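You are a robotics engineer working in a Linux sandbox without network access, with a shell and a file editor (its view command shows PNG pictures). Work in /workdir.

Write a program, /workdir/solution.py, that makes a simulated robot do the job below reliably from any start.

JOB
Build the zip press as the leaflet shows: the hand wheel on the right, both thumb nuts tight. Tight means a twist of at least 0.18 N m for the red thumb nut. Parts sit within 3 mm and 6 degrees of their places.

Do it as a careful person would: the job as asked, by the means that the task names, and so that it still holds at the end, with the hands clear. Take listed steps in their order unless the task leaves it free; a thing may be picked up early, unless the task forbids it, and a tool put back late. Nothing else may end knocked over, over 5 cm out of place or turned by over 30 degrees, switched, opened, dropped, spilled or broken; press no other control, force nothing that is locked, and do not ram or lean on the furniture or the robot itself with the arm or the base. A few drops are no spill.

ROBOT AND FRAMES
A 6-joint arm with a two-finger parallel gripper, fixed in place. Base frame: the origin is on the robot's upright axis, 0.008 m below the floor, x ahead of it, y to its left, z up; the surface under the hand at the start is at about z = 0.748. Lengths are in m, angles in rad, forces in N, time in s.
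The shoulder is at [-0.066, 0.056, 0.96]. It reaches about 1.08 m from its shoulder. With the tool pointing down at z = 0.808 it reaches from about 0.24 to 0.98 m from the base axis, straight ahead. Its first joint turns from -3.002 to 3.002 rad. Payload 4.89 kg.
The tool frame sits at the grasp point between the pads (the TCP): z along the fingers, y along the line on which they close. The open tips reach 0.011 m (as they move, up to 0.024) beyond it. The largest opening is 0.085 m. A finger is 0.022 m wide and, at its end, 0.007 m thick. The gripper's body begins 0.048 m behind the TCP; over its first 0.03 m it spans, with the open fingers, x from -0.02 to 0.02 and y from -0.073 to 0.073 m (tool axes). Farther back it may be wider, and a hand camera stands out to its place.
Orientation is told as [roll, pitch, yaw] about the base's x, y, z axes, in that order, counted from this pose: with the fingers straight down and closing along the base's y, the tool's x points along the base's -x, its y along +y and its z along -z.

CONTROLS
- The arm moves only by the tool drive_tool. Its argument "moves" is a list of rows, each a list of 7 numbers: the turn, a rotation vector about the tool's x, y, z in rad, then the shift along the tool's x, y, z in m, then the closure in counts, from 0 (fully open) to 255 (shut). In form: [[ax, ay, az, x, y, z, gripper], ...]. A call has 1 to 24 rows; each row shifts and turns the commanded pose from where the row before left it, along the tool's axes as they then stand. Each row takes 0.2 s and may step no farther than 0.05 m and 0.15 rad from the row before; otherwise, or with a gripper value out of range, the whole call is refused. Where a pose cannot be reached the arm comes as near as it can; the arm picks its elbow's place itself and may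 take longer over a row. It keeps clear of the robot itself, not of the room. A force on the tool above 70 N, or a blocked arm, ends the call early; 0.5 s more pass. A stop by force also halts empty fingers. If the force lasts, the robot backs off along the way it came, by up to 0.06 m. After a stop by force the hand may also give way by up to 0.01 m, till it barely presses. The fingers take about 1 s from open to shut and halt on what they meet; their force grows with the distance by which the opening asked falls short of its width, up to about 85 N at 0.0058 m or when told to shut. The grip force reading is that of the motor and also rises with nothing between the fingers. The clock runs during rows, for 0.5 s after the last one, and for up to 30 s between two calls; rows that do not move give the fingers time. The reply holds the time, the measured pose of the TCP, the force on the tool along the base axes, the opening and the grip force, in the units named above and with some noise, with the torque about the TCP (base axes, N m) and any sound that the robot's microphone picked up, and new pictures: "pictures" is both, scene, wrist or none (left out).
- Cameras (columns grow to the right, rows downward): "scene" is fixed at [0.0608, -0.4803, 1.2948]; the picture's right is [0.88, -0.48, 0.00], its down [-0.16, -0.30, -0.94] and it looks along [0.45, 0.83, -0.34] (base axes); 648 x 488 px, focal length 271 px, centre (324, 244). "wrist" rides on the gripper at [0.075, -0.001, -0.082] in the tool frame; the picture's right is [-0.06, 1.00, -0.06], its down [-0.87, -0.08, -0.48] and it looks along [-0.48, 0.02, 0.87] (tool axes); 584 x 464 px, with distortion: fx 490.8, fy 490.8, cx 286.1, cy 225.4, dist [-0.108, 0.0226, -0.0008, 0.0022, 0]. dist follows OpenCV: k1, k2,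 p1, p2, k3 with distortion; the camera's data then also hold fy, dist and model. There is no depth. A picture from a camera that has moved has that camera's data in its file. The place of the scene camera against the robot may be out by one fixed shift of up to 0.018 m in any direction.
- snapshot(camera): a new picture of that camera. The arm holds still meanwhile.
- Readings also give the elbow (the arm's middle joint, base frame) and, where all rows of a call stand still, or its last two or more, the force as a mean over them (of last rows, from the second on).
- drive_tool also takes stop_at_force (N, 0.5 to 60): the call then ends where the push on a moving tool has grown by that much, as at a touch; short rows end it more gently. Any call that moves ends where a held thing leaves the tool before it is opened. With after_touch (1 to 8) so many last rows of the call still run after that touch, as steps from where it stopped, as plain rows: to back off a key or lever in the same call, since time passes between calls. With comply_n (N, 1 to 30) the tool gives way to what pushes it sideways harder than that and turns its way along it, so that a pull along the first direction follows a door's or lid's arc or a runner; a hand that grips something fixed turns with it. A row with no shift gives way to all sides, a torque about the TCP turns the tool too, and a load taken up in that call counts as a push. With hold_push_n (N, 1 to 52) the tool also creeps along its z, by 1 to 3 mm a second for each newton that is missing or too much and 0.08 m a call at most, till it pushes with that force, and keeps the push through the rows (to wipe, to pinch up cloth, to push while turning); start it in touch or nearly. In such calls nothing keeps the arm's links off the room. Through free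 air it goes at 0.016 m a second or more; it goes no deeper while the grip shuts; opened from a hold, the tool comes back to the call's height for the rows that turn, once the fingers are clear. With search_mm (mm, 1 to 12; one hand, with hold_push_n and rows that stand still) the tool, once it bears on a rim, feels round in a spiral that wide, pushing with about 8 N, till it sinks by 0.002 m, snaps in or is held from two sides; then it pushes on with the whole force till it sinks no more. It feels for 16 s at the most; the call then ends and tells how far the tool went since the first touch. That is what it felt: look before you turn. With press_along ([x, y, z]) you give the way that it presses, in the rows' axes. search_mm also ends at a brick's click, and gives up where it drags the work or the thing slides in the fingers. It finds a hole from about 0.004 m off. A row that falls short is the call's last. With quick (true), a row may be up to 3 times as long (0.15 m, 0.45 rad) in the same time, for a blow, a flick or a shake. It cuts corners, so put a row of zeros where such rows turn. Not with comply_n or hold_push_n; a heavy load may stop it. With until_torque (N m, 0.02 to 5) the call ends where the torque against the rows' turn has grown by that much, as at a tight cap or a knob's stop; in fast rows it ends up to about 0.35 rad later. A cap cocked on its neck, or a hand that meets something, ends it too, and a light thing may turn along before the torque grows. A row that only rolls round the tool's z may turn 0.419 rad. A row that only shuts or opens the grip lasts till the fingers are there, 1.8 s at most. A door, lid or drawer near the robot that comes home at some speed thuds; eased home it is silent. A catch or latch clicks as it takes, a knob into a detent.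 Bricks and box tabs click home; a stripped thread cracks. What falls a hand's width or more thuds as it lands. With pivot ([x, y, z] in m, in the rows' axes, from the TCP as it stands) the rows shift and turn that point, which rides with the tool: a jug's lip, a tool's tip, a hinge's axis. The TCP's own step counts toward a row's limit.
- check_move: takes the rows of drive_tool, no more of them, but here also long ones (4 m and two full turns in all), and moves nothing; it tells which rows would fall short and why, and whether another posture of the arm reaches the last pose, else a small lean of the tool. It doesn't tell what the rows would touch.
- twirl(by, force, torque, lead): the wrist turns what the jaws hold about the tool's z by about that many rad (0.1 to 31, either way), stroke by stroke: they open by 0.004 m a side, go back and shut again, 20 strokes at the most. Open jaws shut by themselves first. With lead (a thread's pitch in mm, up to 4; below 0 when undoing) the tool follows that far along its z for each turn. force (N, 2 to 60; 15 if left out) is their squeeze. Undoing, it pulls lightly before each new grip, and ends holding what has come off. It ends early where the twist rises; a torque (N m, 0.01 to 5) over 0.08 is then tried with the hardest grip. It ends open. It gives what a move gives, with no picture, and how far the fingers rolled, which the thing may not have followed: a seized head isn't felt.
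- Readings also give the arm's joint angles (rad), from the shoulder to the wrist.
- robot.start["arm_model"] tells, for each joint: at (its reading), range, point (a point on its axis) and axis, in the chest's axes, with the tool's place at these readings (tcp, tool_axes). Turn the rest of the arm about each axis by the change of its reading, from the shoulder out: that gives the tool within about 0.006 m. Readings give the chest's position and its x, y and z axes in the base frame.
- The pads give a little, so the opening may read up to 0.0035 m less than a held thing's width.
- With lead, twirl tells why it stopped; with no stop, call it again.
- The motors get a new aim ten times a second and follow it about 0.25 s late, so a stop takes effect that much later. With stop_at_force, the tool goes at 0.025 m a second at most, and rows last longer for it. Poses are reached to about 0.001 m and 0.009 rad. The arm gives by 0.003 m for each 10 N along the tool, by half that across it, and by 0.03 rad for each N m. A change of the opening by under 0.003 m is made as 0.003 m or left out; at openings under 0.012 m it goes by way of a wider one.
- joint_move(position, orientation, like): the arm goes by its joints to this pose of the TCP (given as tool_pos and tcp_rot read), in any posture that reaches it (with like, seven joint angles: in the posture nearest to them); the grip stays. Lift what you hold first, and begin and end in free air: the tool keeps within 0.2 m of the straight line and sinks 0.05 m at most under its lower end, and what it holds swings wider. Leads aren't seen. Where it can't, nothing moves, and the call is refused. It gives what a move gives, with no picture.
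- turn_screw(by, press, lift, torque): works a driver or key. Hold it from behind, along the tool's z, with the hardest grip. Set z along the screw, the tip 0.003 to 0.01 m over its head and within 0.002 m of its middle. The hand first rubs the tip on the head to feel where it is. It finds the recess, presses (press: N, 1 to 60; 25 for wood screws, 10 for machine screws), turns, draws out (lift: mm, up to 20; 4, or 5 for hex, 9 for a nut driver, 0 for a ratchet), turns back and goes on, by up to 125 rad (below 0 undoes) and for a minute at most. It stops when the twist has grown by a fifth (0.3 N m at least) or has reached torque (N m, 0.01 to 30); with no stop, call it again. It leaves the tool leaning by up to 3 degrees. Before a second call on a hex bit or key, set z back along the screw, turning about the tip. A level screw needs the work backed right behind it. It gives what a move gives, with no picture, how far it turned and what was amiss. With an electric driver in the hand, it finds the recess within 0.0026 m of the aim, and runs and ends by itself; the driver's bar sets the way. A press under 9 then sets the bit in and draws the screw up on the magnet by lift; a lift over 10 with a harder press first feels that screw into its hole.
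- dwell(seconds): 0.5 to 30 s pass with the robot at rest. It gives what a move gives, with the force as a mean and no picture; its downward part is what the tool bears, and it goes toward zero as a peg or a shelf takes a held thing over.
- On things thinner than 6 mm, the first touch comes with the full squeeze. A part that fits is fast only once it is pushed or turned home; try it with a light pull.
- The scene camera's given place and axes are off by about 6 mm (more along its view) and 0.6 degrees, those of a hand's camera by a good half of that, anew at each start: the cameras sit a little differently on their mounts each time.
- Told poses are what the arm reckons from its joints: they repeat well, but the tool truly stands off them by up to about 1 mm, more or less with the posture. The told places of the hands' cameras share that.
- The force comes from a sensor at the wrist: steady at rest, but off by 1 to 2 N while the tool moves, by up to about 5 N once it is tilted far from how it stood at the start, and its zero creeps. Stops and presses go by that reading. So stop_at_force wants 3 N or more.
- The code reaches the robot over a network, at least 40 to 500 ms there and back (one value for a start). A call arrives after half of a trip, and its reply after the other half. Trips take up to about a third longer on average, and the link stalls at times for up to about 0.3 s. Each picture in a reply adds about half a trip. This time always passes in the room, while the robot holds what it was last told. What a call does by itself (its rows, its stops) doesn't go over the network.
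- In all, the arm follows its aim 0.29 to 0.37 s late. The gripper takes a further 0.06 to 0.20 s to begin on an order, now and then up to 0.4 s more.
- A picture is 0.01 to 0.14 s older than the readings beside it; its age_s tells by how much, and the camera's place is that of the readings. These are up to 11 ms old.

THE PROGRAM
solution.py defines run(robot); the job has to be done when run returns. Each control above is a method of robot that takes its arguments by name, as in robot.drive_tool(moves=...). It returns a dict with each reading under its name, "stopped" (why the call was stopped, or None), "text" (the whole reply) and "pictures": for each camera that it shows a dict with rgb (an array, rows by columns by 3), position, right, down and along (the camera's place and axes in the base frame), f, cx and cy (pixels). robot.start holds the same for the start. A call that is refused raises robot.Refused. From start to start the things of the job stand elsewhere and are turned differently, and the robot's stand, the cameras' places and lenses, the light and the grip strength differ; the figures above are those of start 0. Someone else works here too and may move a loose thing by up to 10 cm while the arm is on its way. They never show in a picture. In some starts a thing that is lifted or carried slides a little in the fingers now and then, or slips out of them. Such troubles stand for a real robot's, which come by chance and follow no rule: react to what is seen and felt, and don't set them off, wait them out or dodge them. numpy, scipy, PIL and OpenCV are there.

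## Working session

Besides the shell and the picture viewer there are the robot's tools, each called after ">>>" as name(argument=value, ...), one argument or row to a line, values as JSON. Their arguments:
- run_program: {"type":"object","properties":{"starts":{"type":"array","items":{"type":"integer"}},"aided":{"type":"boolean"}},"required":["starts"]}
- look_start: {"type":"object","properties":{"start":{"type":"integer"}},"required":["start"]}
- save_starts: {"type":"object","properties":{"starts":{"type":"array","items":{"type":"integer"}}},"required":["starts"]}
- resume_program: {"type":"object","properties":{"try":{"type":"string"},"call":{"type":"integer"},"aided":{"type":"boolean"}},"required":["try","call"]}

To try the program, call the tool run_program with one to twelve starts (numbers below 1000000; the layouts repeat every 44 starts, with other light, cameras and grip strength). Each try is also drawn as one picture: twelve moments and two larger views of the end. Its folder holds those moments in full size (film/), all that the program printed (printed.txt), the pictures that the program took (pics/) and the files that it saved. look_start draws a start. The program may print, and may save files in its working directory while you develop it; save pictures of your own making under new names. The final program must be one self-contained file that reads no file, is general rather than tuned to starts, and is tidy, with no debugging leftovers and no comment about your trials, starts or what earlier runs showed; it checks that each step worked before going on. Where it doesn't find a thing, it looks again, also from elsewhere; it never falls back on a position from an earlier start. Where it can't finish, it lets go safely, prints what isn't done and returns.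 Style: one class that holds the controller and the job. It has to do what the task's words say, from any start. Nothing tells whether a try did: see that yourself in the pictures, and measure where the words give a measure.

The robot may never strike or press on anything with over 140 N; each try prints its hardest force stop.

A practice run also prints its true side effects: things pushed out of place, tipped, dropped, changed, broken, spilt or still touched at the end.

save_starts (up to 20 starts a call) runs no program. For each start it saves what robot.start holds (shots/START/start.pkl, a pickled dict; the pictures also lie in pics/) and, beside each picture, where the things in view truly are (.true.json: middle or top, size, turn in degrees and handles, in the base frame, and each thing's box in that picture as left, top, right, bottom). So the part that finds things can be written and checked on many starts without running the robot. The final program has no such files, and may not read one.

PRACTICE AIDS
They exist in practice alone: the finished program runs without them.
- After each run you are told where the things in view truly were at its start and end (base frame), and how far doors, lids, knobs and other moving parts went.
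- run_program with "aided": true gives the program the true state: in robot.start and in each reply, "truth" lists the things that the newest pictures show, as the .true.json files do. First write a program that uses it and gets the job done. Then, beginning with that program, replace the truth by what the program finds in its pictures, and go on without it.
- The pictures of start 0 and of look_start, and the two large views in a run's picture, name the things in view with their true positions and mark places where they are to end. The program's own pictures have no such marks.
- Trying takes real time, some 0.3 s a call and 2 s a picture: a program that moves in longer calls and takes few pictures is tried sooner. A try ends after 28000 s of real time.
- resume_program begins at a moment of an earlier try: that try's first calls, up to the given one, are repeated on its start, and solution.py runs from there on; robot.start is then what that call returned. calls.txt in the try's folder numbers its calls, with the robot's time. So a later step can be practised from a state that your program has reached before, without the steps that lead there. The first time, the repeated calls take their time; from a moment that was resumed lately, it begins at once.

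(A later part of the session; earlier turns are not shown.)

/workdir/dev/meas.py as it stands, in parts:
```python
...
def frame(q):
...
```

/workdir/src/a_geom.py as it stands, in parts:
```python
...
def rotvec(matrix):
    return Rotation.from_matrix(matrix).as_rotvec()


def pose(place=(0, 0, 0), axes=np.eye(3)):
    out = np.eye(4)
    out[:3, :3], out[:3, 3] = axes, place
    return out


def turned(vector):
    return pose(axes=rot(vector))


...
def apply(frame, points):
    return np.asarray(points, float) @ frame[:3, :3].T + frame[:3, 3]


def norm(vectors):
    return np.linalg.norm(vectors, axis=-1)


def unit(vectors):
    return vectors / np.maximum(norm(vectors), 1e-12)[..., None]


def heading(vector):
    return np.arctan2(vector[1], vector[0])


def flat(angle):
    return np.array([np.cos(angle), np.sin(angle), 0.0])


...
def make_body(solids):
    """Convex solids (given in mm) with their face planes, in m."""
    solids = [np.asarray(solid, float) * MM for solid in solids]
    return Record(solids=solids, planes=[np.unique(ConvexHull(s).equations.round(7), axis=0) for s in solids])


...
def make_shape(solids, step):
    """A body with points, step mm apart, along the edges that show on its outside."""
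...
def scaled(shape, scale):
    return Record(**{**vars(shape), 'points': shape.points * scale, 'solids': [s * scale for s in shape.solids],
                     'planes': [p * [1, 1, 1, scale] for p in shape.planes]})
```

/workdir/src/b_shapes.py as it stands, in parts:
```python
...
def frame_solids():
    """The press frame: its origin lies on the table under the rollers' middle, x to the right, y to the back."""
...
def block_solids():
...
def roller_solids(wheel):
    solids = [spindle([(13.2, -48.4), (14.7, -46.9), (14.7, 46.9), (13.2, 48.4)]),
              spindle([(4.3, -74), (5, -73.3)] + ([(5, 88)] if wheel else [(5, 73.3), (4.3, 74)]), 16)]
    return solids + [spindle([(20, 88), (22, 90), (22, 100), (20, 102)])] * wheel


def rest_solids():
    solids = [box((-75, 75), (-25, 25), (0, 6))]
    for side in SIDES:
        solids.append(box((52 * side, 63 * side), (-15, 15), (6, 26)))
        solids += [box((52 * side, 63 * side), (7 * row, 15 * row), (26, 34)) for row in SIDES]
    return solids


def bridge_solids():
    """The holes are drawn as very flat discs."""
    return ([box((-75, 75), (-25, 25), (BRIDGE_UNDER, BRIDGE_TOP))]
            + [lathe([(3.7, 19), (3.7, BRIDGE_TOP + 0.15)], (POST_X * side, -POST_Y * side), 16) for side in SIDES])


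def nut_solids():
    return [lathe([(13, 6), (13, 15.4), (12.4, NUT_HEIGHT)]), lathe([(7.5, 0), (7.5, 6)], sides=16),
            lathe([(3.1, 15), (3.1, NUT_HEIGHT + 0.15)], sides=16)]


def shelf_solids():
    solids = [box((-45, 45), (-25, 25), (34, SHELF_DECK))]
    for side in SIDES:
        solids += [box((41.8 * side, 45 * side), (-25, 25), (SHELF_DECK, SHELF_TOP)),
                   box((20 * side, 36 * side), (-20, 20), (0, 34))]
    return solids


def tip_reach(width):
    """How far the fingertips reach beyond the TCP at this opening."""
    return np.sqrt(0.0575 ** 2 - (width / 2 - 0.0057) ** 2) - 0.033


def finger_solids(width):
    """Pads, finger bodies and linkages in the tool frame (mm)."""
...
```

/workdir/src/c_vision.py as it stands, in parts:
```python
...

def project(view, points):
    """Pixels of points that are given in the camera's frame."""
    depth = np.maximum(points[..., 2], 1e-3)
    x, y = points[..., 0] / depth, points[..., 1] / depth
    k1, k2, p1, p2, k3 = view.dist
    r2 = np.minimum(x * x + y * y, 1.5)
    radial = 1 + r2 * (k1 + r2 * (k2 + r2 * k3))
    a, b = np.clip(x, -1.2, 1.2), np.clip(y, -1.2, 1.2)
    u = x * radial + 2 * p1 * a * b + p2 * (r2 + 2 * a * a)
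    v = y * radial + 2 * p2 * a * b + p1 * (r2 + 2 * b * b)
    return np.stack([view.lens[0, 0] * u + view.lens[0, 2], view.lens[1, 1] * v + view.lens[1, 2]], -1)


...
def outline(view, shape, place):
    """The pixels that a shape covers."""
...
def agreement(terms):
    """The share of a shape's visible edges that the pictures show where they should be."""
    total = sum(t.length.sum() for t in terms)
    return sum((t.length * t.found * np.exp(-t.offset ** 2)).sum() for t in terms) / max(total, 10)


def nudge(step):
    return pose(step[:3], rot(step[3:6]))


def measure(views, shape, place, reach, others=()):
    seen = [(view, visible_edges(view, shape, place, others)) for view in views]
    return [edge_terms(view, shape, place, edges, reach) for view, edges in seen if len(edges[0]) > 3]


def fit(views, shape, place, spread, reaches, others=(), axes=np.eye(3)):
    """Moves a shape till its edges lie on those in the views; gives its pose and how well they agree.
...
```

View /workdir/dev/m.png

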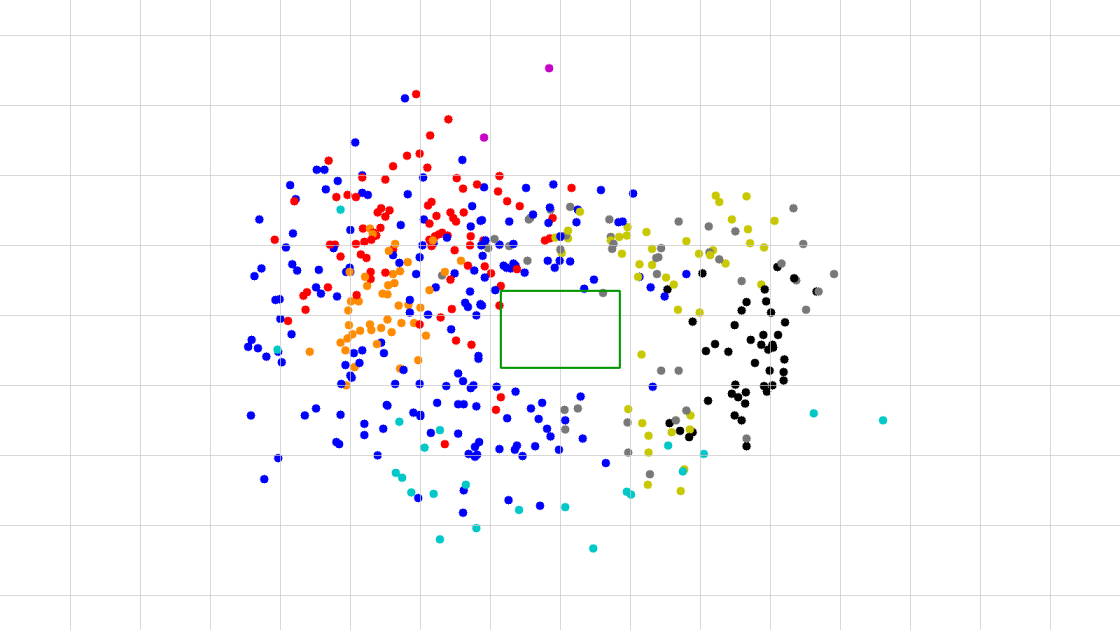

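View /workdir/dev/m2.png

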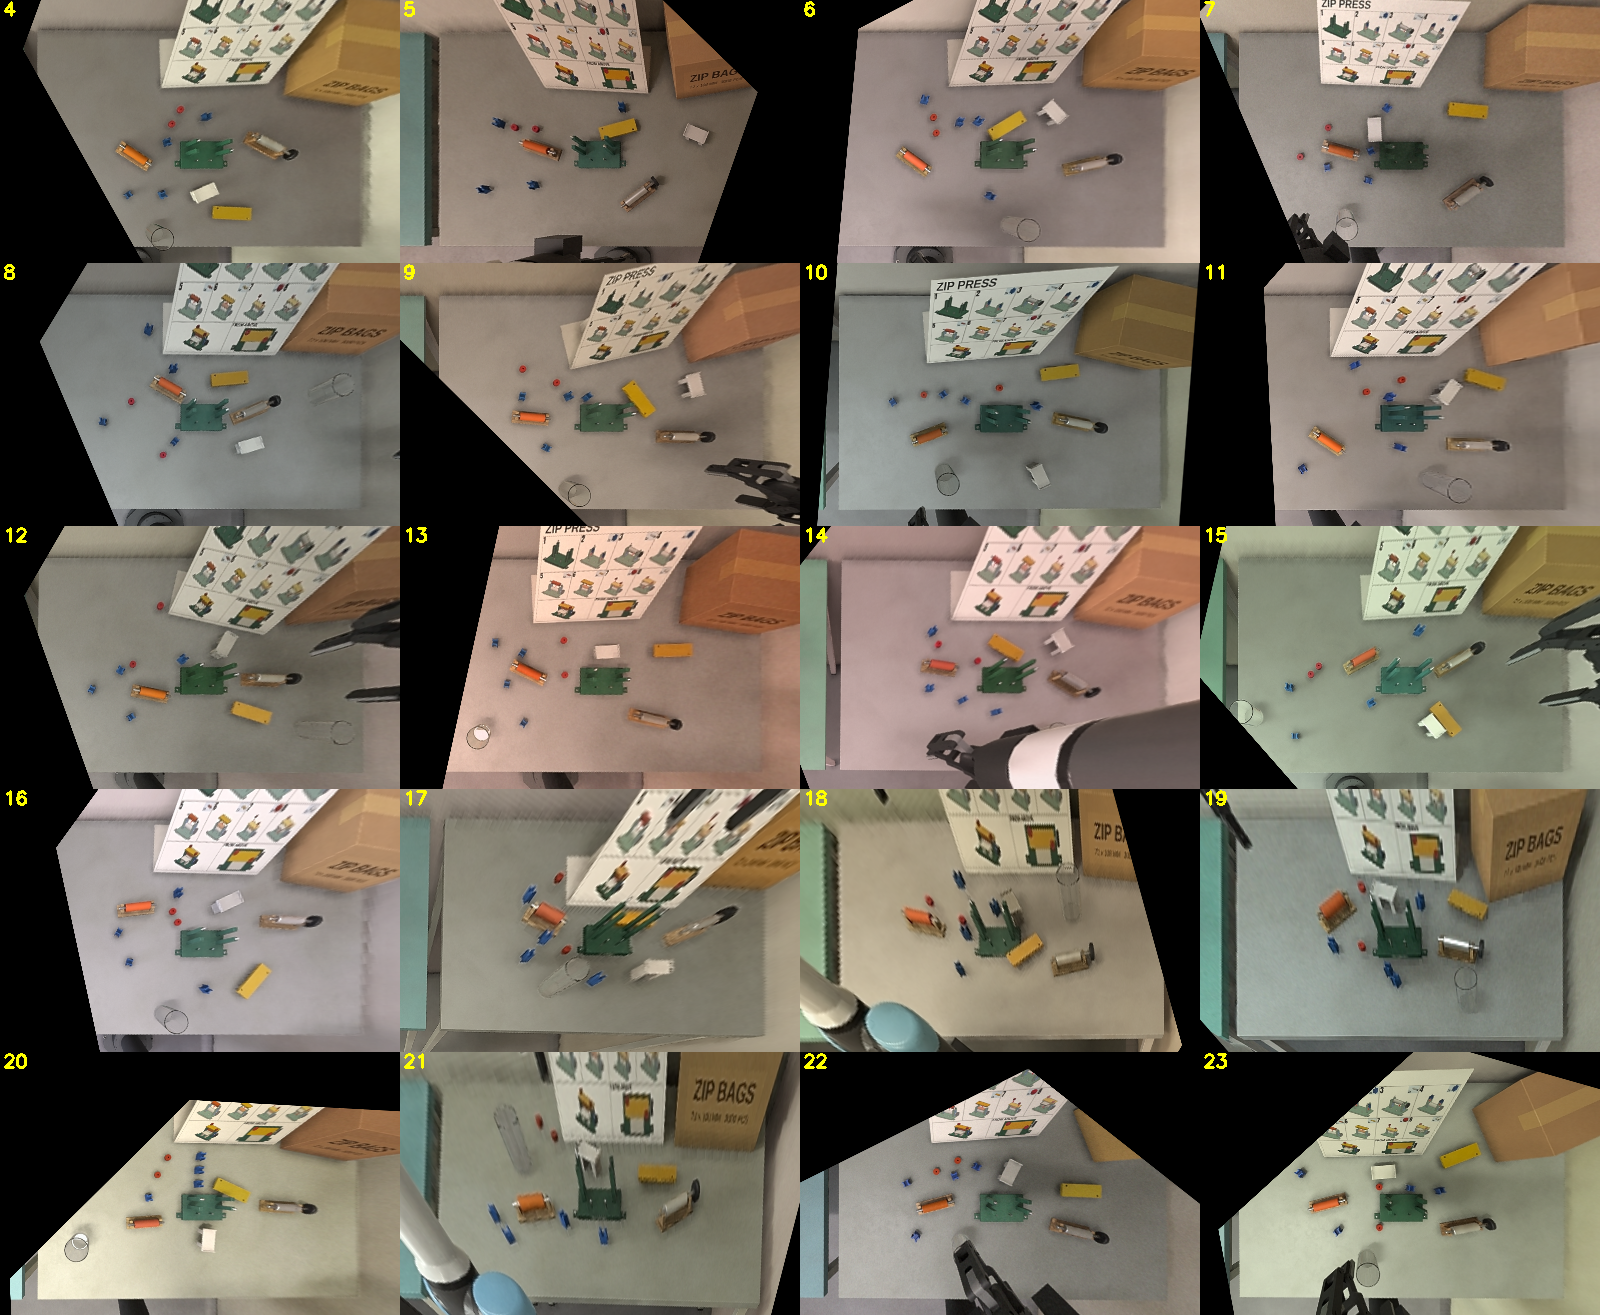

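```bash
cd /workdir
cat > src/e_arm.py <<'E'


# ---------------------------------------------------------------- the arm's kinematics (elbow up, wrist down)

def read_arm(start):
    """Link lengths and joint ranges from the robot's own model."""
    model = start['arm_model']
    points, axes = np.array(model['point']), np.array(model['axis'])
    across = np.eye(3) - np.outer(axes[1], axes[1])
    return Record(base=start['chest position'] + points[0], upper=norm(across @ (points[3] - points[1])),
                  fore=norm(across @ (points[4] - points[3])), offset=(points[6] - points[0]) @ axes[1],
                  wrist=abs((points[6] - points[5]) @ axes[5]), hand=(model['tcp'] - points[5]) @ axes[6],
                  limits=np.delete(model['range'], 2, axis=0))


def tool_pose(arm, joints):
    q1, q2, q3, q4, q5, q6 = joints
    out, wrist = flat(q1), rot(Z * q1) @ rot(Y * (q2 + q3 - q4))
    axes = wrist @ rot(X * (np.pi / 2 - q5)) @ DOWN @ rot(Z * q6)
    place = (arm.base + arm.upper * (out * np.sin(q2) + Z * np.cos(q2))
             + arm.fore * (out * np.sin(q2 + q3) + Z * np.cos(q2 + q3))
             + wrist @ [arm.wrist, arm.offset, 0] + arm.hand * axes[:, 2])
    return pose(place, axes)


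def joints_for(arm, tool, spare=1.0):
    """The joint angles for a tool pose, or None unless it is reached with some room to spare."""
    centre = tool[:3, 3] - arm.hand * tool[:3, 2] - arm.base
    if norm(centre[:2]) < 0.2 + 0.08 * spare:
        return None
    q1 = heading(centre) - np.arcsin(arm.offset / norm(centre[:2]))
    out, aside = flat(q1), flat(q1 + np.pi / 2)
    link = unit(np.cross(tool[:3, 2], aside))
    far, high = (centre - arm.wrist * link) @ out, (centre - arm.wrist * link)[2]
    span = np.hypot(far, high)
    if not 0.17 + 0.05 * spare < span < arm.upper + arm.fore - 0.005 * spare:
        return None
    q3 = np.arccos((span ** 2 - arm.upper ** 2 - arm.fore ** 2) / (2 * arm.upper * arm.fore))
    q2 = np.arctan2(far, high) - np.arctan2(arm.fore * np.sin(q3), arm.upper + arm.fore * np.cos(q3))
    joints = np.array([q1, q2, q3, q2 + q3 + np.arctan2(link[2], link @ out), np.arccos(tool[:3, 2] @ aside),
                       np.arctan2(link @ tool[:3, 1], -link @ tool[:3, 0])])
    inside = np.all((joints > arm.limits[:, 0] + 0.1 * spare) & (joints < arm.limits[:, 1] - 0.1 * spare))
    return joints if inside and np.sin(joints[4]) > 0.4 * spare else None
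E
cat > src/g_control.py <<'E'


class ZipPressBuilder:
    """Drives the robot and builds the press. A step that can't be done raises RuntimeError."""

    def __init__(self, robot):
        self.robot = robot
        self.arm = read_arm(robot.start)
        self.take_readings(robot.start)
        self.aim, self.aim_checks = self.tool.copy(), 1
        self.closure = closure_for(self.width)
        self.told_mount = inv(self.tool) @ told_camera(robot.start['pictures']['wrist'])
        self.mount_error = np.eye(4)
        self.shapes = {name: make_shape(kind.solids, kind.step) for name, kind in KINDS.items()}
        self.scale, self.frame, self.table = 1.0, None, None

    # ------------------------------------------------------------ moving

    def take_readings(self, reply):
        self.tool = pose(reply['tool_pos'], Rotation.from_euler('xyz', reply['tcp_rot']).as_matrix() @ DOWN)
        self.joints = np.delete(reply['joint angles'], 2)
        self.force, self.torque = np.array(reply['contact_force']), np.array(reply['ft_torque'])
        self.width, self.squeeze = reply['gripper_width'], reply['gripper_force']
        self.reply = reply

    def reset_aim(self):
        """Takes the commanded pose from the readings, after a call that ended at a place of its own."""
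        self.aim, self.aim_checks = self.tool.copy(), 1

    def drive(self, goals, pace=0.045, **options):
        """Moves through tool poses in straight lines, pace metres a row; tells whether it got to the end."""
        rows, here = [], self.aim
        for goal in goals:
            turn, shift = rotvec(here[:3, :3].T @ goal[:3, :3]), goal[:3, 3] - here[:3, 3]
            count = max(1, int(np.ceil(max(norm(shift) / pace, norm(turn) / 0.145))))
            rows += [[*turn / count, *(here[:3, :3] @ rot(turn * k / count)).T @ shift / count, self.closure]
                     for k in range(count)]
            here = goal
        for first in range(0, len(rows), 24):
            self.take_readings(self.robot.drive_tool(moves=np.array(rows[first:first + 24]).tolist(), **options))
            if self.reply['stopped'] or 'out of reach' in self.reply['text']:
                self.reset_aim()
                return False
        self.aim_checks += 1
        error = inv(here) @ self.tool
        if 'comply_n' in options or 'hold_push_n' in options or norm(error[:3, 3]) > 0.01:
            self.reset_aim()
        else:
            self.aim = here @ nudge(np.r_[error[:3, 3], rotvec(error[:3, :3])] / min(self.aim_checks, 5))
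        return True

    def set_jaws(self, opening):
        self.closure = closure_for(opening)
        self.take_readings(self.robot.drive_tool(moves=[[0, 0, 0, 0, 0, 0, self.closure]]))

    # ------------------------------------------------------------ looking

    def look(self):
        """A picture from the wrist, with the fingers masked out."""
        view = make_view(self.robot.snapshot(camera='wrist')['pictures']['wrist'])
        view.tool, view.width = view.told @ inv(self.told_mount), self.width
        self.place_camera(view)
        return view

    def place_camera(self, view):
        view.camera = view.told @ self.mount_error
        fingers = outline(view, make_body(finger_solids(view.width)), view.tool)
        view.clear = view.inside & (1 - cv2.dilate(fingers, np.ones((13, 13), np.uint8)))

    def viewpoint(self, target, way, dip, away):
        """The tool pose that puts the wrist camera away metres from a target, heading that way and dipped so."""
        along, right = flat(way) * np.cos(dip) - Z * np.sin(dip), flat(way + np.pi / 2)
        camera = pose(target - along * away, np.c_[right, np.cross(along, right), along])
        return camera @ inv(self.told_mount @ self.mount_error)

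    def calibrate(self, views):
        """Fits the frame's pose and size together with the wrist camera's true seat; gives the agreement."""
        stiffness = np.diag(1 / np.r_[[0.005] * 3, [0.01] * 3, [1] * 3, 1e-7, 1e-7, 1, 1] ** 2)
        total = np.zeros(13)
        for reach in (16, 16, 12, 12, 9, 9, 6, 6, 4, 4, 3, 3, 2, 2, 2):
            normal, side = stiffness.copy(), -stiffness @ total
            for terms in measure(views, self.shapes['frame'], self.frame, reach):
                slopes = np.c_[terms.by_camera, terms.by_pose]
                normal += slopes.T @ (slopes * terms.weight[:, None])
                side += slopes.T @ (terms.weight * terms.offset)
            step = np.linalg.solve(normal, side)
            total += step
            self.mount_error, self.frame = self.mount_error @ nudge(step[:6]), self.frame @ nudge(step[6:12])
            self.scale *= 1 + step[12]
            self.shapes = {name: scaled(shape, 1 + step[12]) for name, shape in self.shapes.items()}
            for view in views:
                self.place_camera(view)
        self.table = self.frame[2, 3]
        return agreement(measure(views, self.shapes['frame'], self.frame, 2))
E
cat > src/f_kinds.py <<'E'


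def closure_for(opening):
    return float(np.clip(round(255 * (1 - opening / 0.085)), 0, 255))


KINDS = {
    'frame': Record(solids=frame_solids(), step=3),
    'block': Record(solids=block_solids(), step=1.5),
    'silver': Record(solids=roller_solids(True), step=2.5),
    'orange': Record(solids=roller_solids(False), step=2.5),
    'rest': Record(solids=rest_solids(), step=3),
    'bridge': Record(solids=bridge_solids(), step=2.5),
    'nut': Record(solids=nut_solids(), step=1.5),
    'shelf': Record(solids=shelf_solids(), step=2.5),
}
E
python3 - <<'E'
s=open('/workdir/src/c_vision.py').read()
s=s.replace('''def project(view, points):''','''def told_camera(picture):
    left, _, right = np.linalg.svd(np.c_[picture['right'], picture['down'], picture['along']])
    return pose(picture['position'], left @ right)


def make_view(picture):
    """A picture made ready for measuring. In hsv, its commonest colour, the table's, is a grey of brightness 1."""
    image = cv2.GaussianBlur(np.asarray(picture['rgb'], np.float32), (0, 0), 0.7)
    inside = np.pad(np.ones(np.subtract(image.shape[:2], 10), np.uint8), 5)
    lens = np.array([[picture['f'], 0, picture['cx']], [0, picture.get('fy', picture['f']), picture['cy']], [0, 0, 1]])
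    colours = image[:image.shape[0] * 2 // 3:4, ::4].reshape(-1, 3)
    pale = colours.min(1) / (colours.max(1) + 1)
    grey = np.median(colours[pale >= min(0.62, np.quantile(pale, 0.8))], axis=0) + 1
    return Record(image=image, hsv=cv2.cvtColor(image / grey, cv2.COLOR_RGB2HSV), lens=lens,
                  dist=np.array(picture.get('dist', np.zeros(5)), float), told=told_camera(picture),
                  camera=told_camera(picture), inside=inside, clear=inside, fingers=(),
                  grain=max(0.5, float(np.median(norm(np.diff(image[::4], axis=1))))))


def project(view, points):''',1)
open('/workdir/src/c_vision.py','w').write(s)
E
cat > dev/exp_head.py <<'E'

import pickle
np.set_printoptions(precision=2,suppress=True,linewidth=200)
class Dev(ZipPressBuilder):
    def take_readings(s,r):
        super().take_readings(r); s.n=getattr(s,'n',-1)+1
    def look(s):
        v=super().look(); s.n+=1; s.views=getattr(s,'views',[])+[v]; return v
    def say(s,t):
        T=inv(s.frame)@s.tool
        extra=[l for l in s.reply['text'].split('\n') if l.split(':')[0] not in ('t','tool_pos','tcp_rot','contact_force','ft_torque','gripper_width','gripper_force','joint angles','elbow','chest position','chest axes',"joints allow a turn about the tool's z of")]
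        print(f'[{s.n}]',t,s.reply['t'],T[:3,3]*1e3,'F',s.frame[:3,:3].T@s.force,'M',s.frame[:3,:3].T@s.torque,'w',s.width,s.squeeze,extra)
    def travel(s,goal,H=0.2):
        a=s.aim.copy(); b=goal.copy(); a[2,3]=max(a[2,3],s.table+H); b[2,3]=max(b[2,3],s.table+H)
        qa,qb=joints_for(s.arm,a,0),joints_for(s.arm,b,0)
        n=int(max(gap(a,b)[0]/.04,np.abs(qa-qb).max()/.13))+1
        return s.drive([tool_pose(s.arm,qa+(qb-qa)*k/n) for k in range(n+1)]+[goal])
    def setup(s):
        s.frame=pose((.556,.316,.745),rot(Z*-48.5*DEG)); s.table=.745; h=heading(s.frame[:3,1]); V=[]
        for way,dip,away in ((0,75,.42),(0,88,.25),(0,50,.24),(75,60,.24),(140,65,.27),(-75,60,.24)):
            s.travel(s.viewpoint(apply(s.frame,[0,-.01,.05]),h+way*DEG,dip*DEG,away),0.1); V.append(s.look())
            print(np.array(gap(tool_pose(s.arm,s.joints),s.tool))*1e3,(joints_for(s.arm,s.tool)-s.joints)*1e3,np.array(gap(s.aim,s.tool))*1e3)
        print('cal',s.calibrate(V),s.scale,s.frame[:3,3]*1e3,heading(s.frame[:3,0])/DEG,s.mount_error[:3,3]*1e3,rotvec(s.mount_error[:3,:3])/DEG)
    def locate(s,kind,xy,yaw,z=0,way=None):
        P=pose((*xy,s.table+z*MM*s.scale),rot(Z*yaw*DEG))
        s.travel(s.viewpoint(P[:3,3]+Z*.02,heading(P[:3,3]) if way is None else way,65*DEG,.24)); v=s.look()
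        P,a=fit([v],s.shapes[kind],P,[.01,.01,0,0,0,.2*(kind!='nut')],[8,5,3,2]); print('located',kind,P[:3,3]*1e3,heading(P[:3,0])/DEG,a); return P
    def inhand(s,kind,G):
        v=s.look(); v.clear=v.inside; v.fingers=[(make_body(finger_solids(v.width)),v.tool)]
        P,a=fit([v],s.shapes[kind],v.tool@G,[.003,.001,.003,.01,.1,.01],[10,6,4,3,2],axes=v.tool[:3,:3]); v.fit=(kind,P)
        H=inv(v.tool)@P; print('inhand',kind,H[:3,3]*1e3,'d',(H[:3,3]-G[:3,3])*1e3,rotvec(H[:3,:3]@G[:3,:3].T)/DEG,round(a,2)); return H
    def pick(s,kind,P,c,axis,w,depth,want,op=.012):
        # c: grip point (mm), closing axis, tips go depth beyond c; camera side as near as may be to want
        y=P[:3,:3]@axis; x=np.cross(y,-Z)
        if x@want<0: x,y=-x,-y
        T=pose(apply(P,np.array(c)*MM*s.scale)+Z*(tip_reach(w)-depth),np.c_[x,y,-Z])
        s.closure=closure_for(w+op); s.travel(pose(Z*.04)@T); s.drive([T],.01); s.say('down')
        G=inv(s.tool)@P; G[1,3]=(inv(T)@P)[1,3]
        s.set_jaws(0); s.say('shut'); s.drive([pose(Z*.05)@T],.02); s.say('lift'); return s.inhand(kind,G)
    def save(s):
        pickle.dump(dict(views=[Record(**{k:(x if k!='image' else x.astype(np.uint8)) for k,x in vars(v).items() if k!='hsv'}) for v in s.views],frame=s.frame,scale=s.scale,mount_error=s.mount_error,told_mount=s.told_mount),open('log.pkl','wb'))
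    def at(s,x,y,z): return s.frame@pose(np.array([x,y,z])*MM*s.scale)
    def near(s,goal,G,want):
        c=[goal,goal@turned(Z*np.pi)]; return max(c,key=lambda g:(g@inv(G))[:3,0]@want)
E
cat > dev/exp1.py <<'E'
def run(robot):
    s=Dev(robot)
    try:
        s.setup(); front=-s.frame[:3,1]; right=s.frame[:3,0]; k=s.scale*MM
        def block(xy,yaw,side,lev):
            P=s.locate('block',xy,yaw); G=s.pick('block',P,(0,0,30),X,20.8*k,.013,-P[:3,3])
            goal=s.near(s.at(60*side,0,12+30*lev),G,front); up=(72-30*lev)*k
            s.travel(pose(Z*(up+.022))@goal@inv(G)); G=s.inhand('block',G)
            s.drive([pose(Z*(up+.003))@goal@inv(G)],.01); s.say('over'); s.look()
            s.drive([pose(Z*(up-.008))@goal@inv(G)],.002,stop_at_force=10); s.say('enter')
            s.drive([pose(-Z*.004)@goal@inv(G)],.005,stop_at_force=12); s.say('seat'); print('  at',(inv(goal)@s.tool@G)[:3,3]*1e3); s.look()
            s.set_jaws(.028); s.say('open'); s.drive([pose(Z*.09)@s.aim],.02); s.say('out'); s.look()
        def roller(kind,xy,yaw,lev):
            P=s.locate(kind,xy,yaw,31); G=s.pick(kind,P,(5,0,0),Y,29.4*k,.009,-P[:3,0])
            goal=s.at(0,0,36+30*lev); up=(70-30*lev)*k
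            s.travel(pose(Z*(up+.02))@goal@inv(G)); G=s.inhand(kind,G)
            s.drive([pose(Z*.03)@goal@inv(G)],.01); s.say('over'); s.look()
            s.drive([pose(-Z*.004)@goal@inv(G)],.004,stop_at_force=12); s.say('seat'); print('  at',(inv(goal)@s.tool@G)[:3,3]*1e3); s.look()
            s.set_jaws(.04); s.say('open'); s.drive([pose(Z*.09)@s.aim],.02); s.say('out'); s.look()
        block((.306,.671),165,-1,0); block((.46,.543),78,1,0); roller('silver',(.719,.084),-60,0)
        block((.499,.46),9,-1,1); block((.67,.237),173,1,1); roller('orange',(.304,.478),-28,1)
    finally: s.save()
E
cat src/*.py dev/exp_head.py dev/exp1.py > solution.py
```

```text
(no output)
```

>>> run_program(
  starts=[10],
  aided=true,
)

```text
start 10: the program ran to its end; ended at 178 s after 114 calls; force stops 0; side effects: none; picture: runs/008_start10/film.png
truly, at the start (base frame, m): blue bearing block middle [0.67, 0.237, 0.759], turned 173.0 degrees; blue bearing block middle [0.499, 0.46, 0.759], turned 9.0 degrees; blue bearing block middle [0.306, 0.671, 0.759], turned 165.0 degrees; blue bearing block middle [0.46, 0.543, 0.759], turned 78.0 degrees; silver drive roller middle [0.726, 0.072, 0.775], turned -60.0 degrees; orange rubber roller middle [0.304, 0.478, 0.775], turned -28.0 degrees; yellow bridge plate middle [0.83, 0.255, 0.754], turned -41.0 degrees; white feed shelf middle [0.469, 0.061, 0.766], turned -114.0 degrees; red thumb nut middle [0.627, 0.392, 0.753], turned 80.0 degrees; red thumb nut middle [0.408, 0.598, 0.753], turned -105.0 degrees; tumbler middle [0.23, 0.334, 0.791], turned -75.0 degrees; wooden roller rest middle [0.303, 0.477, 0.761], turned -28.0 degrees
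truly, at the end (base frame, m): blue bearing block middle [0.595, 0.272, 0.801], turned 132.0 degrees; blue bearing block middle [0.518, 0.36, 0.789], turned -48.0 degrees; blue bearing block middle [0.321, 0.601, 0.759], turned 165.0 degrees; silver drive roller middle [0.566, 0.306, 0.776], turned -48.0 degrees; orange rubber roller middle [0.557, 0.315, 0.804], turned -49.0 degrees; yellow bridge plate middle [0.83, 0.255, 0.754], turned -41.0 degrees; white feed shelf middle [0.469, 0.061, 0.766], turned -114.0 degrees; red thumb nut middle [0.627, 0.392, 0.753], turned 80.0 degrees; red thumb nut middle [0.408, 0.598, 0.753], turned -105.0 degrees; wooden roller rest middle [0.719, 0.084, 0.761], turned -60.0 degrees; leaflet middle [0.745, 0.591, 0.888], turned -44.0 degrees; wooden roller rest middle [0.303, 0.477, 0.761], turned -28.0 degrees; tumbler middle [0.23, 0.334, 0.791], turned -75.0 degrees
 w 0.0203 81.5 []
[77] seat 125.3 [-58.68   0.42  76.5 ] F [ 0.86 -0.23 -0.4 ] M [0.03 0.13 0.02] w 0.0203 82.1 []
  at [-0.23  0.49 -4.19]
[79] open 126.6 [-58.68   0.42  76.8 ] F [ 0.81  0.61 -0.4 ] M [-0.1   0.1   0.02] w 0.0284 0.0 ['mean force: [0.37, -0.53, -0.31]']
[80] out 128.4 [-58.6    0.36 166.8 ] F [ 0.17 -0.56 -0.6 ] M [ 0.07  0.03 -0.02] w 0.0284 0.0 []
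located block [669.58 236.6  744.7 ] 172.8912532511236 0.7758005675587253
[85] down 136.3 [134.43  32.49  40.3 ] F [ 0.66 -0.32  0.1 ] M [0.06 0.07 0.02] w 0.0324 0.0 []
[86] shut 138.1 [134.43  32.49  40.3 ] F [0.56 0.17 0.2 ] M [-0.01  0.06  0.02] w 0.0203 81.4 ['mean force: [0.23, -0.55, 0.24]']
[87] lift 139.5 [134.21  32.69  90.  ] F [ 0.31 -0.41 -0.9 ] M [ 0.06  0.05 -0.01] w 0.0203 82.2 []
inhand block [ 0.54  0.17 39.97] d [ 0.23  0.17 -0.34] [ 0.04  0.02 -0.16] 0.65
inhand block [ 0.45  0.24 40.12] d [-0.1   0.07  0.15] [-0.    0.13 -0.17] 0.67
[91] over 144.3 [ 59.37   0.98 126.  ] F [ 0.45 -0.4  -0.4 ] M [0.08 0.06 0.01] w 0.0203 81.7 []
[93] enter 146.5 [ 59.18   0.62 115.1 ] F [-0.04 -0.5  -0.  ] M [0.08 0.06 0.03] w 0.0203 81.9 []
[94] seat 148.9 [59.25  0.69 81.3 ] F [-0.73 -2.03  9.  ] M [-0.06  0.08  0.02] w 0.0203 81.7 []
  at [-0.04 -0.28 -0.03]
[96] open 151.1 [58.97  0.53 82.1 ] F [ 0.24 -0.48  0.3 ] M [0.07 0.03 0.01] w 0.0284 0.1 ['mean force: [-0.14, -0.49, 0.31]']
[97] out 152.9 [ 59.04   0.61 167.2 ] F [ 0.66 -0.46 -0.4 ] M [ 0.07  0.09 -0.02] w 0.0284 0.0 []
located orange [303.38 477.78 775.12] -27.736061864930566 0.8049553642128654
[102] down 162.2 [-285.01  -79.31   45.4 ] F [ 0.37 -0.33  0.2 ] M [ 0.05  0.05 -0.02] w 0.0416 0.1 []
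[103] shut 164.0 [-284.93  -79.52   45.4 ] F [ 0.68 -0.74 -0.4 ] M [ 0.07  0.   -0.03] w 0.0281 81.5 ['mean force: [0.04, -0.85, 0.5]']
[104] lift 165.4 [-284.77  -79.79   95.3 ] F [ 0.45 -0.4  -1.6 ] M [0.07 0.06 0.  ] w 0.0281 81.7 []
inhand orange [ 4.71  0.26 14.62] d [ 0.32  0.26 -0.37] [ 0.05  0.22 -0.04] 0.87
inhand orange [ 4.92  0.25 14.3 ] d [ 0.22 -0.01 -0.32] [-0.    0.22 -0.01] 0.85
[108] over 170.6 [  5.39  -0.17 109.5 ] F [ 0.74 -0.52 -0.5 ] M [0.07 0.09 0.02] w 0.0281 81.6 []
[110] seat 173.3 [ 5.39 -0.03 78.4 ] F [-1.24 -1.7   8.3 ] M [-0.01 -0.35 -0.08] w 0.0281 81.9 []
  at [ 0.74  0.24 -0.76]
[112] open 175.5 [ 5.32 -0.1  78.5 ] F [ 0.46 -0.54  0.8 ] M [0.07 0.05 0.  ] w 0.0396 0.2 ['mean force: [-0.16, -0.53, 0.65]']
[113] out 177.3 [  5.53  -0.16 164.6 ] F [ 0.52 -0.46 -0.8 ] M [ 0.06  0.07 -0.02] w 0.0396 0.1 []
```

```bash
cd /workdir; cut -c1-210 runs/008_start10/printed.txt
```

```text
[1.19 1.88] [-1.1   1.12 -1.54  1.03  0.36  0.12] [0.27 0.68]
[0.64 1.74] [-0.92  0.38  0.16 -0.97  0.   -0.08] [0.37 2.92]
[0.32 1.57] [ 0.81  1.07 -1.86 -1.73  1.22  1.  ] [0.54 1.18]
[0.28 1.85] [-0.73  0.04  0.11 -1.05 -1.33 -1.06] [0.28 1.47]
[0.51 1.37] [ 0.34  0.73 -1.33 -0.13  0.66 -0.8 ] [0.36 1.96]
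[0.38 1.02] [ 0.12  0.89 -0.38  0.13  0.88  0.46] [0.55 4.93]
cal 0.7165861274220837 0.981377863924913 [556.14 315.84 744.7 ] -48.39562586962857 [ 0.88 -1.92 -2.48] [ 0.01  0.04 -0.12]
located block [305.21 670.51 744.7 ] 164.65048529436768 0.8123453316622407
[17] down 33.9 [-431.63   48.35   41.3 ] F [ 0.53 -0.61  0.3 ] M [0.09 0.08 0.03] w 0.032 0.1 []
[18] shut 35.5 [-431.63   48.35   41.3 ] F [ 0.46 -0.54  0.4 ] M [0.07 0.05 0.03] w 0.0 61.6 ['mean force: [-0.14, -0.72, 0.25]']
[19] lift 36.9 [-431.77   48.34   90.8 ] F [ 0.03 -0.56 -0.2 ] M [ 0.1  -0.01  0.  ] w 0.0 61.4 []
inhand block [ 1.17  0.01 40.75] d [ 0.77  0.01 -0.55] [ 0.08  5.16 -0.01] 0.06
inhand block [-0.18  0.18 40.67] d [-1.35  0.17 -0.08] [ 0.02 -2.02  0.04] 0.14
[23] over 42.3 [-59.11  -1.87 125.7 ] F [ 0.37 -0.33  0.4 ] M [0.04 0.04 0.04] w 0.0 61.5 []
[25] enter 44.5 [-58.85  -1.43 114.7 ] F [ 0.23 -0.34  0.2 ] M [0.05 0.02 0.03] w 0.0 61.6 []
[26] seat 46.2 [-58.74  -0.86 105.3 ] F [0.49 0.1  1.6 ] M [0.04 0.09 0.04] w 0.0 61.1 ["stopped in row 5: the force on the tool changed by as much as was asked; the commanded pose now lies on the row's line, a
  at [-0.25 -1.92 52.95]
[28] open 48.0 [-58.76  -1.78 105.4 ] F [ 0.61 -0.67  0.1 ] M [0.08 0.08 0.02] w 0.0281 0.1 ['mean force: [0.41, -0.66, 0.44]']
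[29] out 49.8 [-58.68  -0.78 195.6 ] F [ 0.22 -0.2  -0.2 ] M [0.02 0.02 0.01] w 0.0281 0.0 []
located block [459.36 543.05 744.7 ] 77.61531533656182 0.7880901454458755
[34] down 57.9 [-234.     78.14   41.1 ] F [ 0.38 -0.47  0.4 ] M [0.08 0.02 0.  ] w 0.032 0.1 []
[35] shut 59.8 [-234.     78.14   41.1 ] F [ 0.81 -0.59  0.3 ] M [0.08 0.09 0.01] w 0.0203 82.3 ['mean force: [-0.09, -0.72, 0.42]']
[36] lift 61.2 [-234.16   78.41   90.1 ] F [ 0.22 -0.2  -0.9 ] M [ 0.05  0.05 -0.01] w 0.0203 81.8 []
inhand block [ 0.03  0.23 40.56] d [ 0.19  0.23 -0.54] [ 0.07  0.33 -0.15] 0.66
inhand block [-0.32  0.27 40.9 ] d [-0.34  0.05  0.34] [ 0.   -0.05 -0.17] 0.66
[40] over 67.1 [ 58.83  -0.68 126.4 ] F [ 0.47 -0.68  0.3 ] M [0.1  0.07 0.02] w 0.0203 81.8 []
[42] enter 69.3 [ 59.12  -0.66 115.9 ] F [ 0.37 -0.19  0.3 ] M [0.05 0.06 0.03] w 0.0203 81.7 []
[43] seat 72.9 [59.29 -0.02 52.7 ] F [-0.04 -1.7  10.4 ] M [-0.04  0.02  0.01] w 0.0203 81.8 []
  at [ 0.07 -0.3   0.02]
[45] open 74.7 [58.87 -0.04 52.6 ] F [ 0.82 -0.73 -0.2 ] M [0.11 0.1  0.  ] w 0.0284 0.1 ['mean force: [0.2, -0.76, 0.23]']
[46] out 76.4 [ 58.74  -0.33 138.9 ] F [ 0.3  -0.27 -0.7 ] M [ 0.03  0.04 -0.01] w 0.0284 0.0 []
located silver [718.74  84.18 775.12] -60.28186032618529 0.8048811525516468
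[51] down 84.6 [285.41 -33.63  44.5 ] F [ 0.58 -0.25  0.5 ] M [0.05 0.06 0.03] w 0.0416 0.1 []
[52] shut 86.4 [285.47 -33.56  44.6 ] F [ 0.11 -0.63 -0.  ] M [0.08 0.01 0.01] w 0.0281 82.0 ['mean force: [0.02, -0.53, 0.5]']
[53] lift 87.8 [285.35 -33.85  94.4 ] F [ 0.71 -0.1  -2.7 ] M [ 0.02  0.13 -0.02] w 0.0281 81.4 []
inhand silver [ 4.33  0.27 13.69] d [-0.06  0.27 -0.39] [-0.03  0.29 -0.27] 0.69
inhand silver [ 4.41  0.26 13.45] d [ 0.08 -0.01 -0.24] [ 0.02 -0.01 -0.01] 0.84
[57] over 93.5 [ 4.01 -0.68 78.  ] F [ 0.08 -0.21 -1.8 ] M [0.05 0.05 0.01] w 0.0281 81.6 []
[59] seat 96.3 [ 4.39  0.06 48.1 ] F [-0.41 -1.51  9.  ] M [ 0.02 -0.45 -0.04] w 0.0281 82.0 []
  at [ 0.26  0.36 -0.76]
[61] open 98.8 [ 4.46  0.13 48.1 ] F [ 0.44 -0.26 -0.5 ] M [0.04 0.07 0.02] w 0.04 0.0 ['mean force: [0.14, -0.49, -0.14]']
[62] out 100.5 [  3.97  -0.11 133.9 ] F [ 0.86 -0.23 -0.5 ] M [ 0.01  0.11 -0.02] w 0.04 0.1 []
located block [498.36 459.98 744.7 ] 8.886963342495424 0.8047577334357483
[68] down 112.6 [-146.27   52.39   39.3 ] F [ 0.29 -0.12 -0.2 ] M [0.02 0.04 0.02] w 0.032 0.0 []
[69] shut 114.4 [-146.27   52.39   39.5 ] F [ 0.65 -0.17  0.3 ] M [0.04 0.09 0.03] w 0.0203 81.5 ['mean force: [0.26, -0.5, -0.07]']
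[70] lift 115.8 [-146.33   52.31   90.  ] F [ 0.98  0.2  -1.3 ] M [-0.01  0.11  0.  ] w 0.0203 81.3 []
inhand block [-0.35  0.33 39.64] d [-0.39  0.33  0.34] [ 0.04 -0.33 -0.12] 0.6
inhand block [-0.06  0.36 39.47] d [ 0.29  0.03 -0.17] [-0.04  0.26 -0.06] 0.66
[74] over 120.7 [-58.67   0.28 124.7 ] F [ 0.23 -0.34  0.2 ] M [0.04 0.03 0.02] w 0.0203 82.0 []
[76] enter 122.9 [-58.79  -0.01 113.6 ] F [ 0.51 -0.18  0.  ] M [0.01 0.04 0.01] w 0.0203 81.5 []
[77] seat 125.3 [-58.68   0.42  76.5 ] F [ 0.86 -0.23 -0.4 ] M [0.03 0.13 0.02] w 0.0203 82.1 []
  at [-0.23  0.49 -4.19]
[79] open 126.6 [-58.68   0.42  76.8 ] F [ 0.81  0.61 -0.4 ] M [-0.1   0.1   0.02] w 0.0284 0.0 ['mean force: [0.37, -0.53, -0.31]']
[80] out 128.4 [-58.6    0.36 166.8 ] F [ 0.17 -0.56 -0.6 ] M [ 0.07  0.03 -0.02] w 0.0284 0.0 []
located block [669.58 236.6  744.7 ] 172.8912532511236 0.7758005675587253
[85] down 136.3 [134.43  32.49  40.3 ] F [ 0.66 -0.32  0.1 ] M [0.06 0.07 0.02] w 0.0324 0.0 []
[86] shut 138.1 [134.43  32.49  40.3 ] F [0.56 0.17 0.2 ] M [-0.01  0.06  0.02] w 0.0203 81.4 ['mean force: [0.23, -0.55, 0.24]']
[87] lift 139.5 [134.21  32.69  90.  ] F [ 0.31 -0.41 -0.9 ] M [ 0.06  0.05 -0.01] w 0.0203 82.2 []
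inhand block [ 0.54  0.17 39.97] d [ 0.23  0.17 -0.34] [ 0.04  0.02 -0.16] 0.65
inhand block [ 0.45  0.24 40.12] d [-0.1   0.07  0.15] [-0.    0.13 -0.17] 0.67
[91] over 144.3 [ 59.37   0.98 126.  ] F [ 0.45 -0.4  -0.4 ] M [0.08 0.06 0.01] w 0.0203 81.7 []
[93] enter 146.5 [ 59.18   0.62 115.1 ] F [-0.04 -0.5  -0.  ] M [0.08 0.06 0.03] w 0.0203 81.9 []
[94] seat 148.9 [59.25  0.69 81.3 ] F [-0.73 -2.03  9.  ] M [-0.06  0.08  0.02] w 0.0203 81.7 []
  at [-0.04 -0.28 -0.03]
[96] open 151.1 [58.97  0.53 82.1 ] F [ 0.24 -0.48  0.3 ] M [0.07 0.03 0.01] w 0.0284 0.1 ['mean force: [-0.14, -0.49, 0.31]']
[97] out 152.9 [ 59.04   0.61 167.2 ] F [ 0.66 -0.46 -0.4 ] M [ 0.07  0.09 -0.02] w 0.0284 0.0 []
located orange [303.38 477.78 775.12] -27.736061864930566 0.8049553642128654
[102] down 162.2 [-285.01  -79.31   45.4 ] F [ 0.37 -0.33  0.2 ] M [ 0.05  0.05 -0.02] w 0.0416 0.1 []
[103] shut 164.0 [-284.93  -79.52   45.4 ] F [ 0.68 -0.74 -0.4 ] M [ 0.07  0.   -0.03] w 0.0281 81.5 ['mean force: [0.04, -0.85, 0.5]']
[104] lift 165.4 [-284.77  -79.79   95.3 ] F [ 0.45 -0.4  -1.6 ] M [0.07 0.06 0.  ] w 0.0281 81.7 []
inhand orange [ 4.71  0.26 14.62] d [ 0.32  0.26 -0.37] [ 0.05  0.22 -0.04] 0.87
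inhand orange [ 4.92  0.25 14.3 ] d [ 0.22 -0.01 -0.32] [-0.    0.22 -0.01] 0.85
[108] over 170.6 [  5.39  -0.17 109.5 ] F [ 0.74 -0.52 -0.5 ] M [0.07 0.09 0.02] w 0.0281 81.6 []
[110] seat 173.3 [ 5.39 -0.03 78.4 ] F [-1.24 -1.7   8.3 ] M [-0.01 -0.35 -0.08] w 0.0281 81.9 []
  at [ 0.74  0.24 -0.76]
[112] open 175.5 [ 5.32 -0.1  78.5 ] F [ 0.46 -0.54  0.8 ] M [0.07 0.05 0.  ] w 0.0396 0.2 ['mean force: [-0.16, -0.53, 0.65]']
[113] out 177.3 [  5.53  -0.16 164.6 ] F [ 0.52 -0.46 -0.8 ] M [ 0.06  0.07 -0.02] w 0.0396 0.1 []
```

```bash
cd /workdir
tail -3 runs/008_start10/calls.txt
cat > dev/state.py <<'E'
import pickle,sys,base64
d=pickle.load(open(sys.argv[1]+'/log.pkl','rb')); del d['views']
st=pickle.load(open(f"shots/{int(sys.argv[1].split('start')[1])}/start.pkl",'rb')); del st['pictures']['scene']; del st['pictures']['wrist']['rgb']; d['start']=st
print('STATE=pickle.loads(__import__("base64").b64decode(%r))'%base64.b64encode(pickle.dumps(d)))
print('''
import sys
def resume(robot):
    sys.stdout=open('log.txt','w',buffering=1)
    s=Dev(Record(start=STATE['start'])); s.robot=robot
    for k in ('frame','scale','mount_error','told_mount'): setattr(s,k,STATE[k])
    s.table=s.frame[2,3]; s.shapes={n:scaled(x,s.scale) for n,x in s.shapes.items()}
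    s.take_readings(robot.dwell(seconds=.5)); s.reset_aim(); s.closure=closure_for(s.width); return s
''')
E
cat > dev/exp2.py <<'E'
def run(robot):
    s=resume(robot)
    try:
        front=-s.frame[:3,1]; right=s.frame[:3,0]; k=s.scale*MM
        P=s.locate('bridge',(.83,.255),-41); G=s.pick('bridge',P,(0,0,15.5),Y,50*k,.009,-P[:3,0])
        goal=s.at(0,0,84-11.5)
        s.travel(pose(Z*.045)@goal@inv(G)); G=s.inhand('bridge',G)
        s.drive([pose(Z*.018)@goal@inv(G)],.01); s.say('over'); s.look()
        s.drive([pose(-Z*.005)@goal@inv(G)],.002,stop_at_force=12); s.say('seat'); print('  at',(inv(goal)@s.tool@G)[:3,3]*1e3); s.look()
        s.set_jaws(.06); s.say('open'); s.drive([pose(Z*.09)@s.aim],.02); s.say('out'); s.look()
        for xy,side in (((.627,.392),1),((.408,.598),-1)):
            P=s.locate('nut',xy,40); G=s.pick('nut',P,(0,0,11),Y,26*k,.006,-P[:3,3])
            goal=s.at(60*side,-17.4*side,92)@turned(Z*np.pi/2)
            s.travel(pose(Z*.03)@goal@inv(G)); s.inhand('nut',G)
            s.drive([pose(Z*.01)@goal@inv(G)],.01); s.say('over'); s.look()
            s.drive([pose(-Z*.003)@goal@inv(G)],.001,stop_at_force=6); s.say('touch'); print('  at',(inv(goal)@s.tool@G)[:3,3]*1e3); s.look()
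            for i in range(3):
                s.take_readings(robot.twirl(by=31,force=15,torque=.25,lead=1.0)); s.reset_aim(); s.say('twirl'); print('  at',(inv(goal)@s.tool@G)[:3,3]*1e3,s.joints[5],list(s.reply)); s.look()
                if s.reply['stopped'] or 'twist' in s.reply['text']: break
            s.closure=closure_for(.04); s.drive([pose(Z*.09)@s.aim],.02); s.say('out'); s.look()
        P=s.locate('shelf',(.469,.061),-114)
        G=s.pick('shelf',P,(43.4,-10,43),X,3.2*k,.004,-P[:3,1],.009)
        s.travel(pose(Z*.1)@s.aim); s.inhand('shelf',G); robot.snapshot(camera='scene')
    finally: s.save()
E
(cat src/*.py dev/exp_head.py; python3 dev/state.py runs/008_start10; cat dev/exp2.py) > solution.py
```

```text
112 175.5 s drive_tool
113 177.3 s drive_tool
114 177.4 s snapshot
```

>>> resume_program(
  try="008_start10",
  call=113,
)

```text
start 10: the program ran to its end; ended at 606 s after 69 calls; force stops 0; side effects: press table is still touched; picture: runs/009_start10/film.png
truly, at the start (base frame, m): blue bearing block middle [0.67, 0.237, 0.759], turned 173.0 degrees; blue bearing block middle [0.499, 0.46, 0.759], turned 9.0 degrees; blue bearing block middle [0.306, 0.671, 0.759], turned 165.0 degrees; blue bearing block middle [0.46, 0.543, 0.759], turned 78.0 degrees; silver drive roller middle [0.726, 0.072, 0.775], turned -60.0 degrees; orange rubber roller middle [0.304, 0.478, 0.775], turned -28.0 degrees; yellow bridge plate middle [0.83, 0.255, 0.754], turned -41.0 degrees; white feed shelf middle [0.469, 0.061, 0.766], turned -114.0 degrees; red thumb nut middle [0.627, 0.392, 0.753], turned 80.0 degrees; red thumb nut middle [0.408, 0.598, 0.753], turned -105.0 degrees; tumbler middle [0.23, 0.334, 0.791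], turned -75.0 degrees; wooden roller rest middle [0.303, 0.477, 0.761], turned -28.0 degrees
truly, at the end (base frame, m): blue bearing block middle [0.518, 0.36, 0.789], turned -48.0 degrees; blue bearing block middle [0.321, 0.601, 0.759], turned 165.0 degrees; yellow bridge plate middle [0.556, 0.315, 0.825], turned -48.0 degrees; white feed shelf middle [0.469, 0.061, 0.915], turned -114.0 degrees; red thumb nut middle [0.583, 0.26, 0.842], turned -38.0 degrees; red thumb nut middle [0.53, 0.371, 0.842], turned 138.0 degrees; wooden roller rest middle [0.719, 0.084, 0.761], turned -60.0 degrees; tumbler middle [0.23, 0.334, 0.791], turned -75.0 degrees
```

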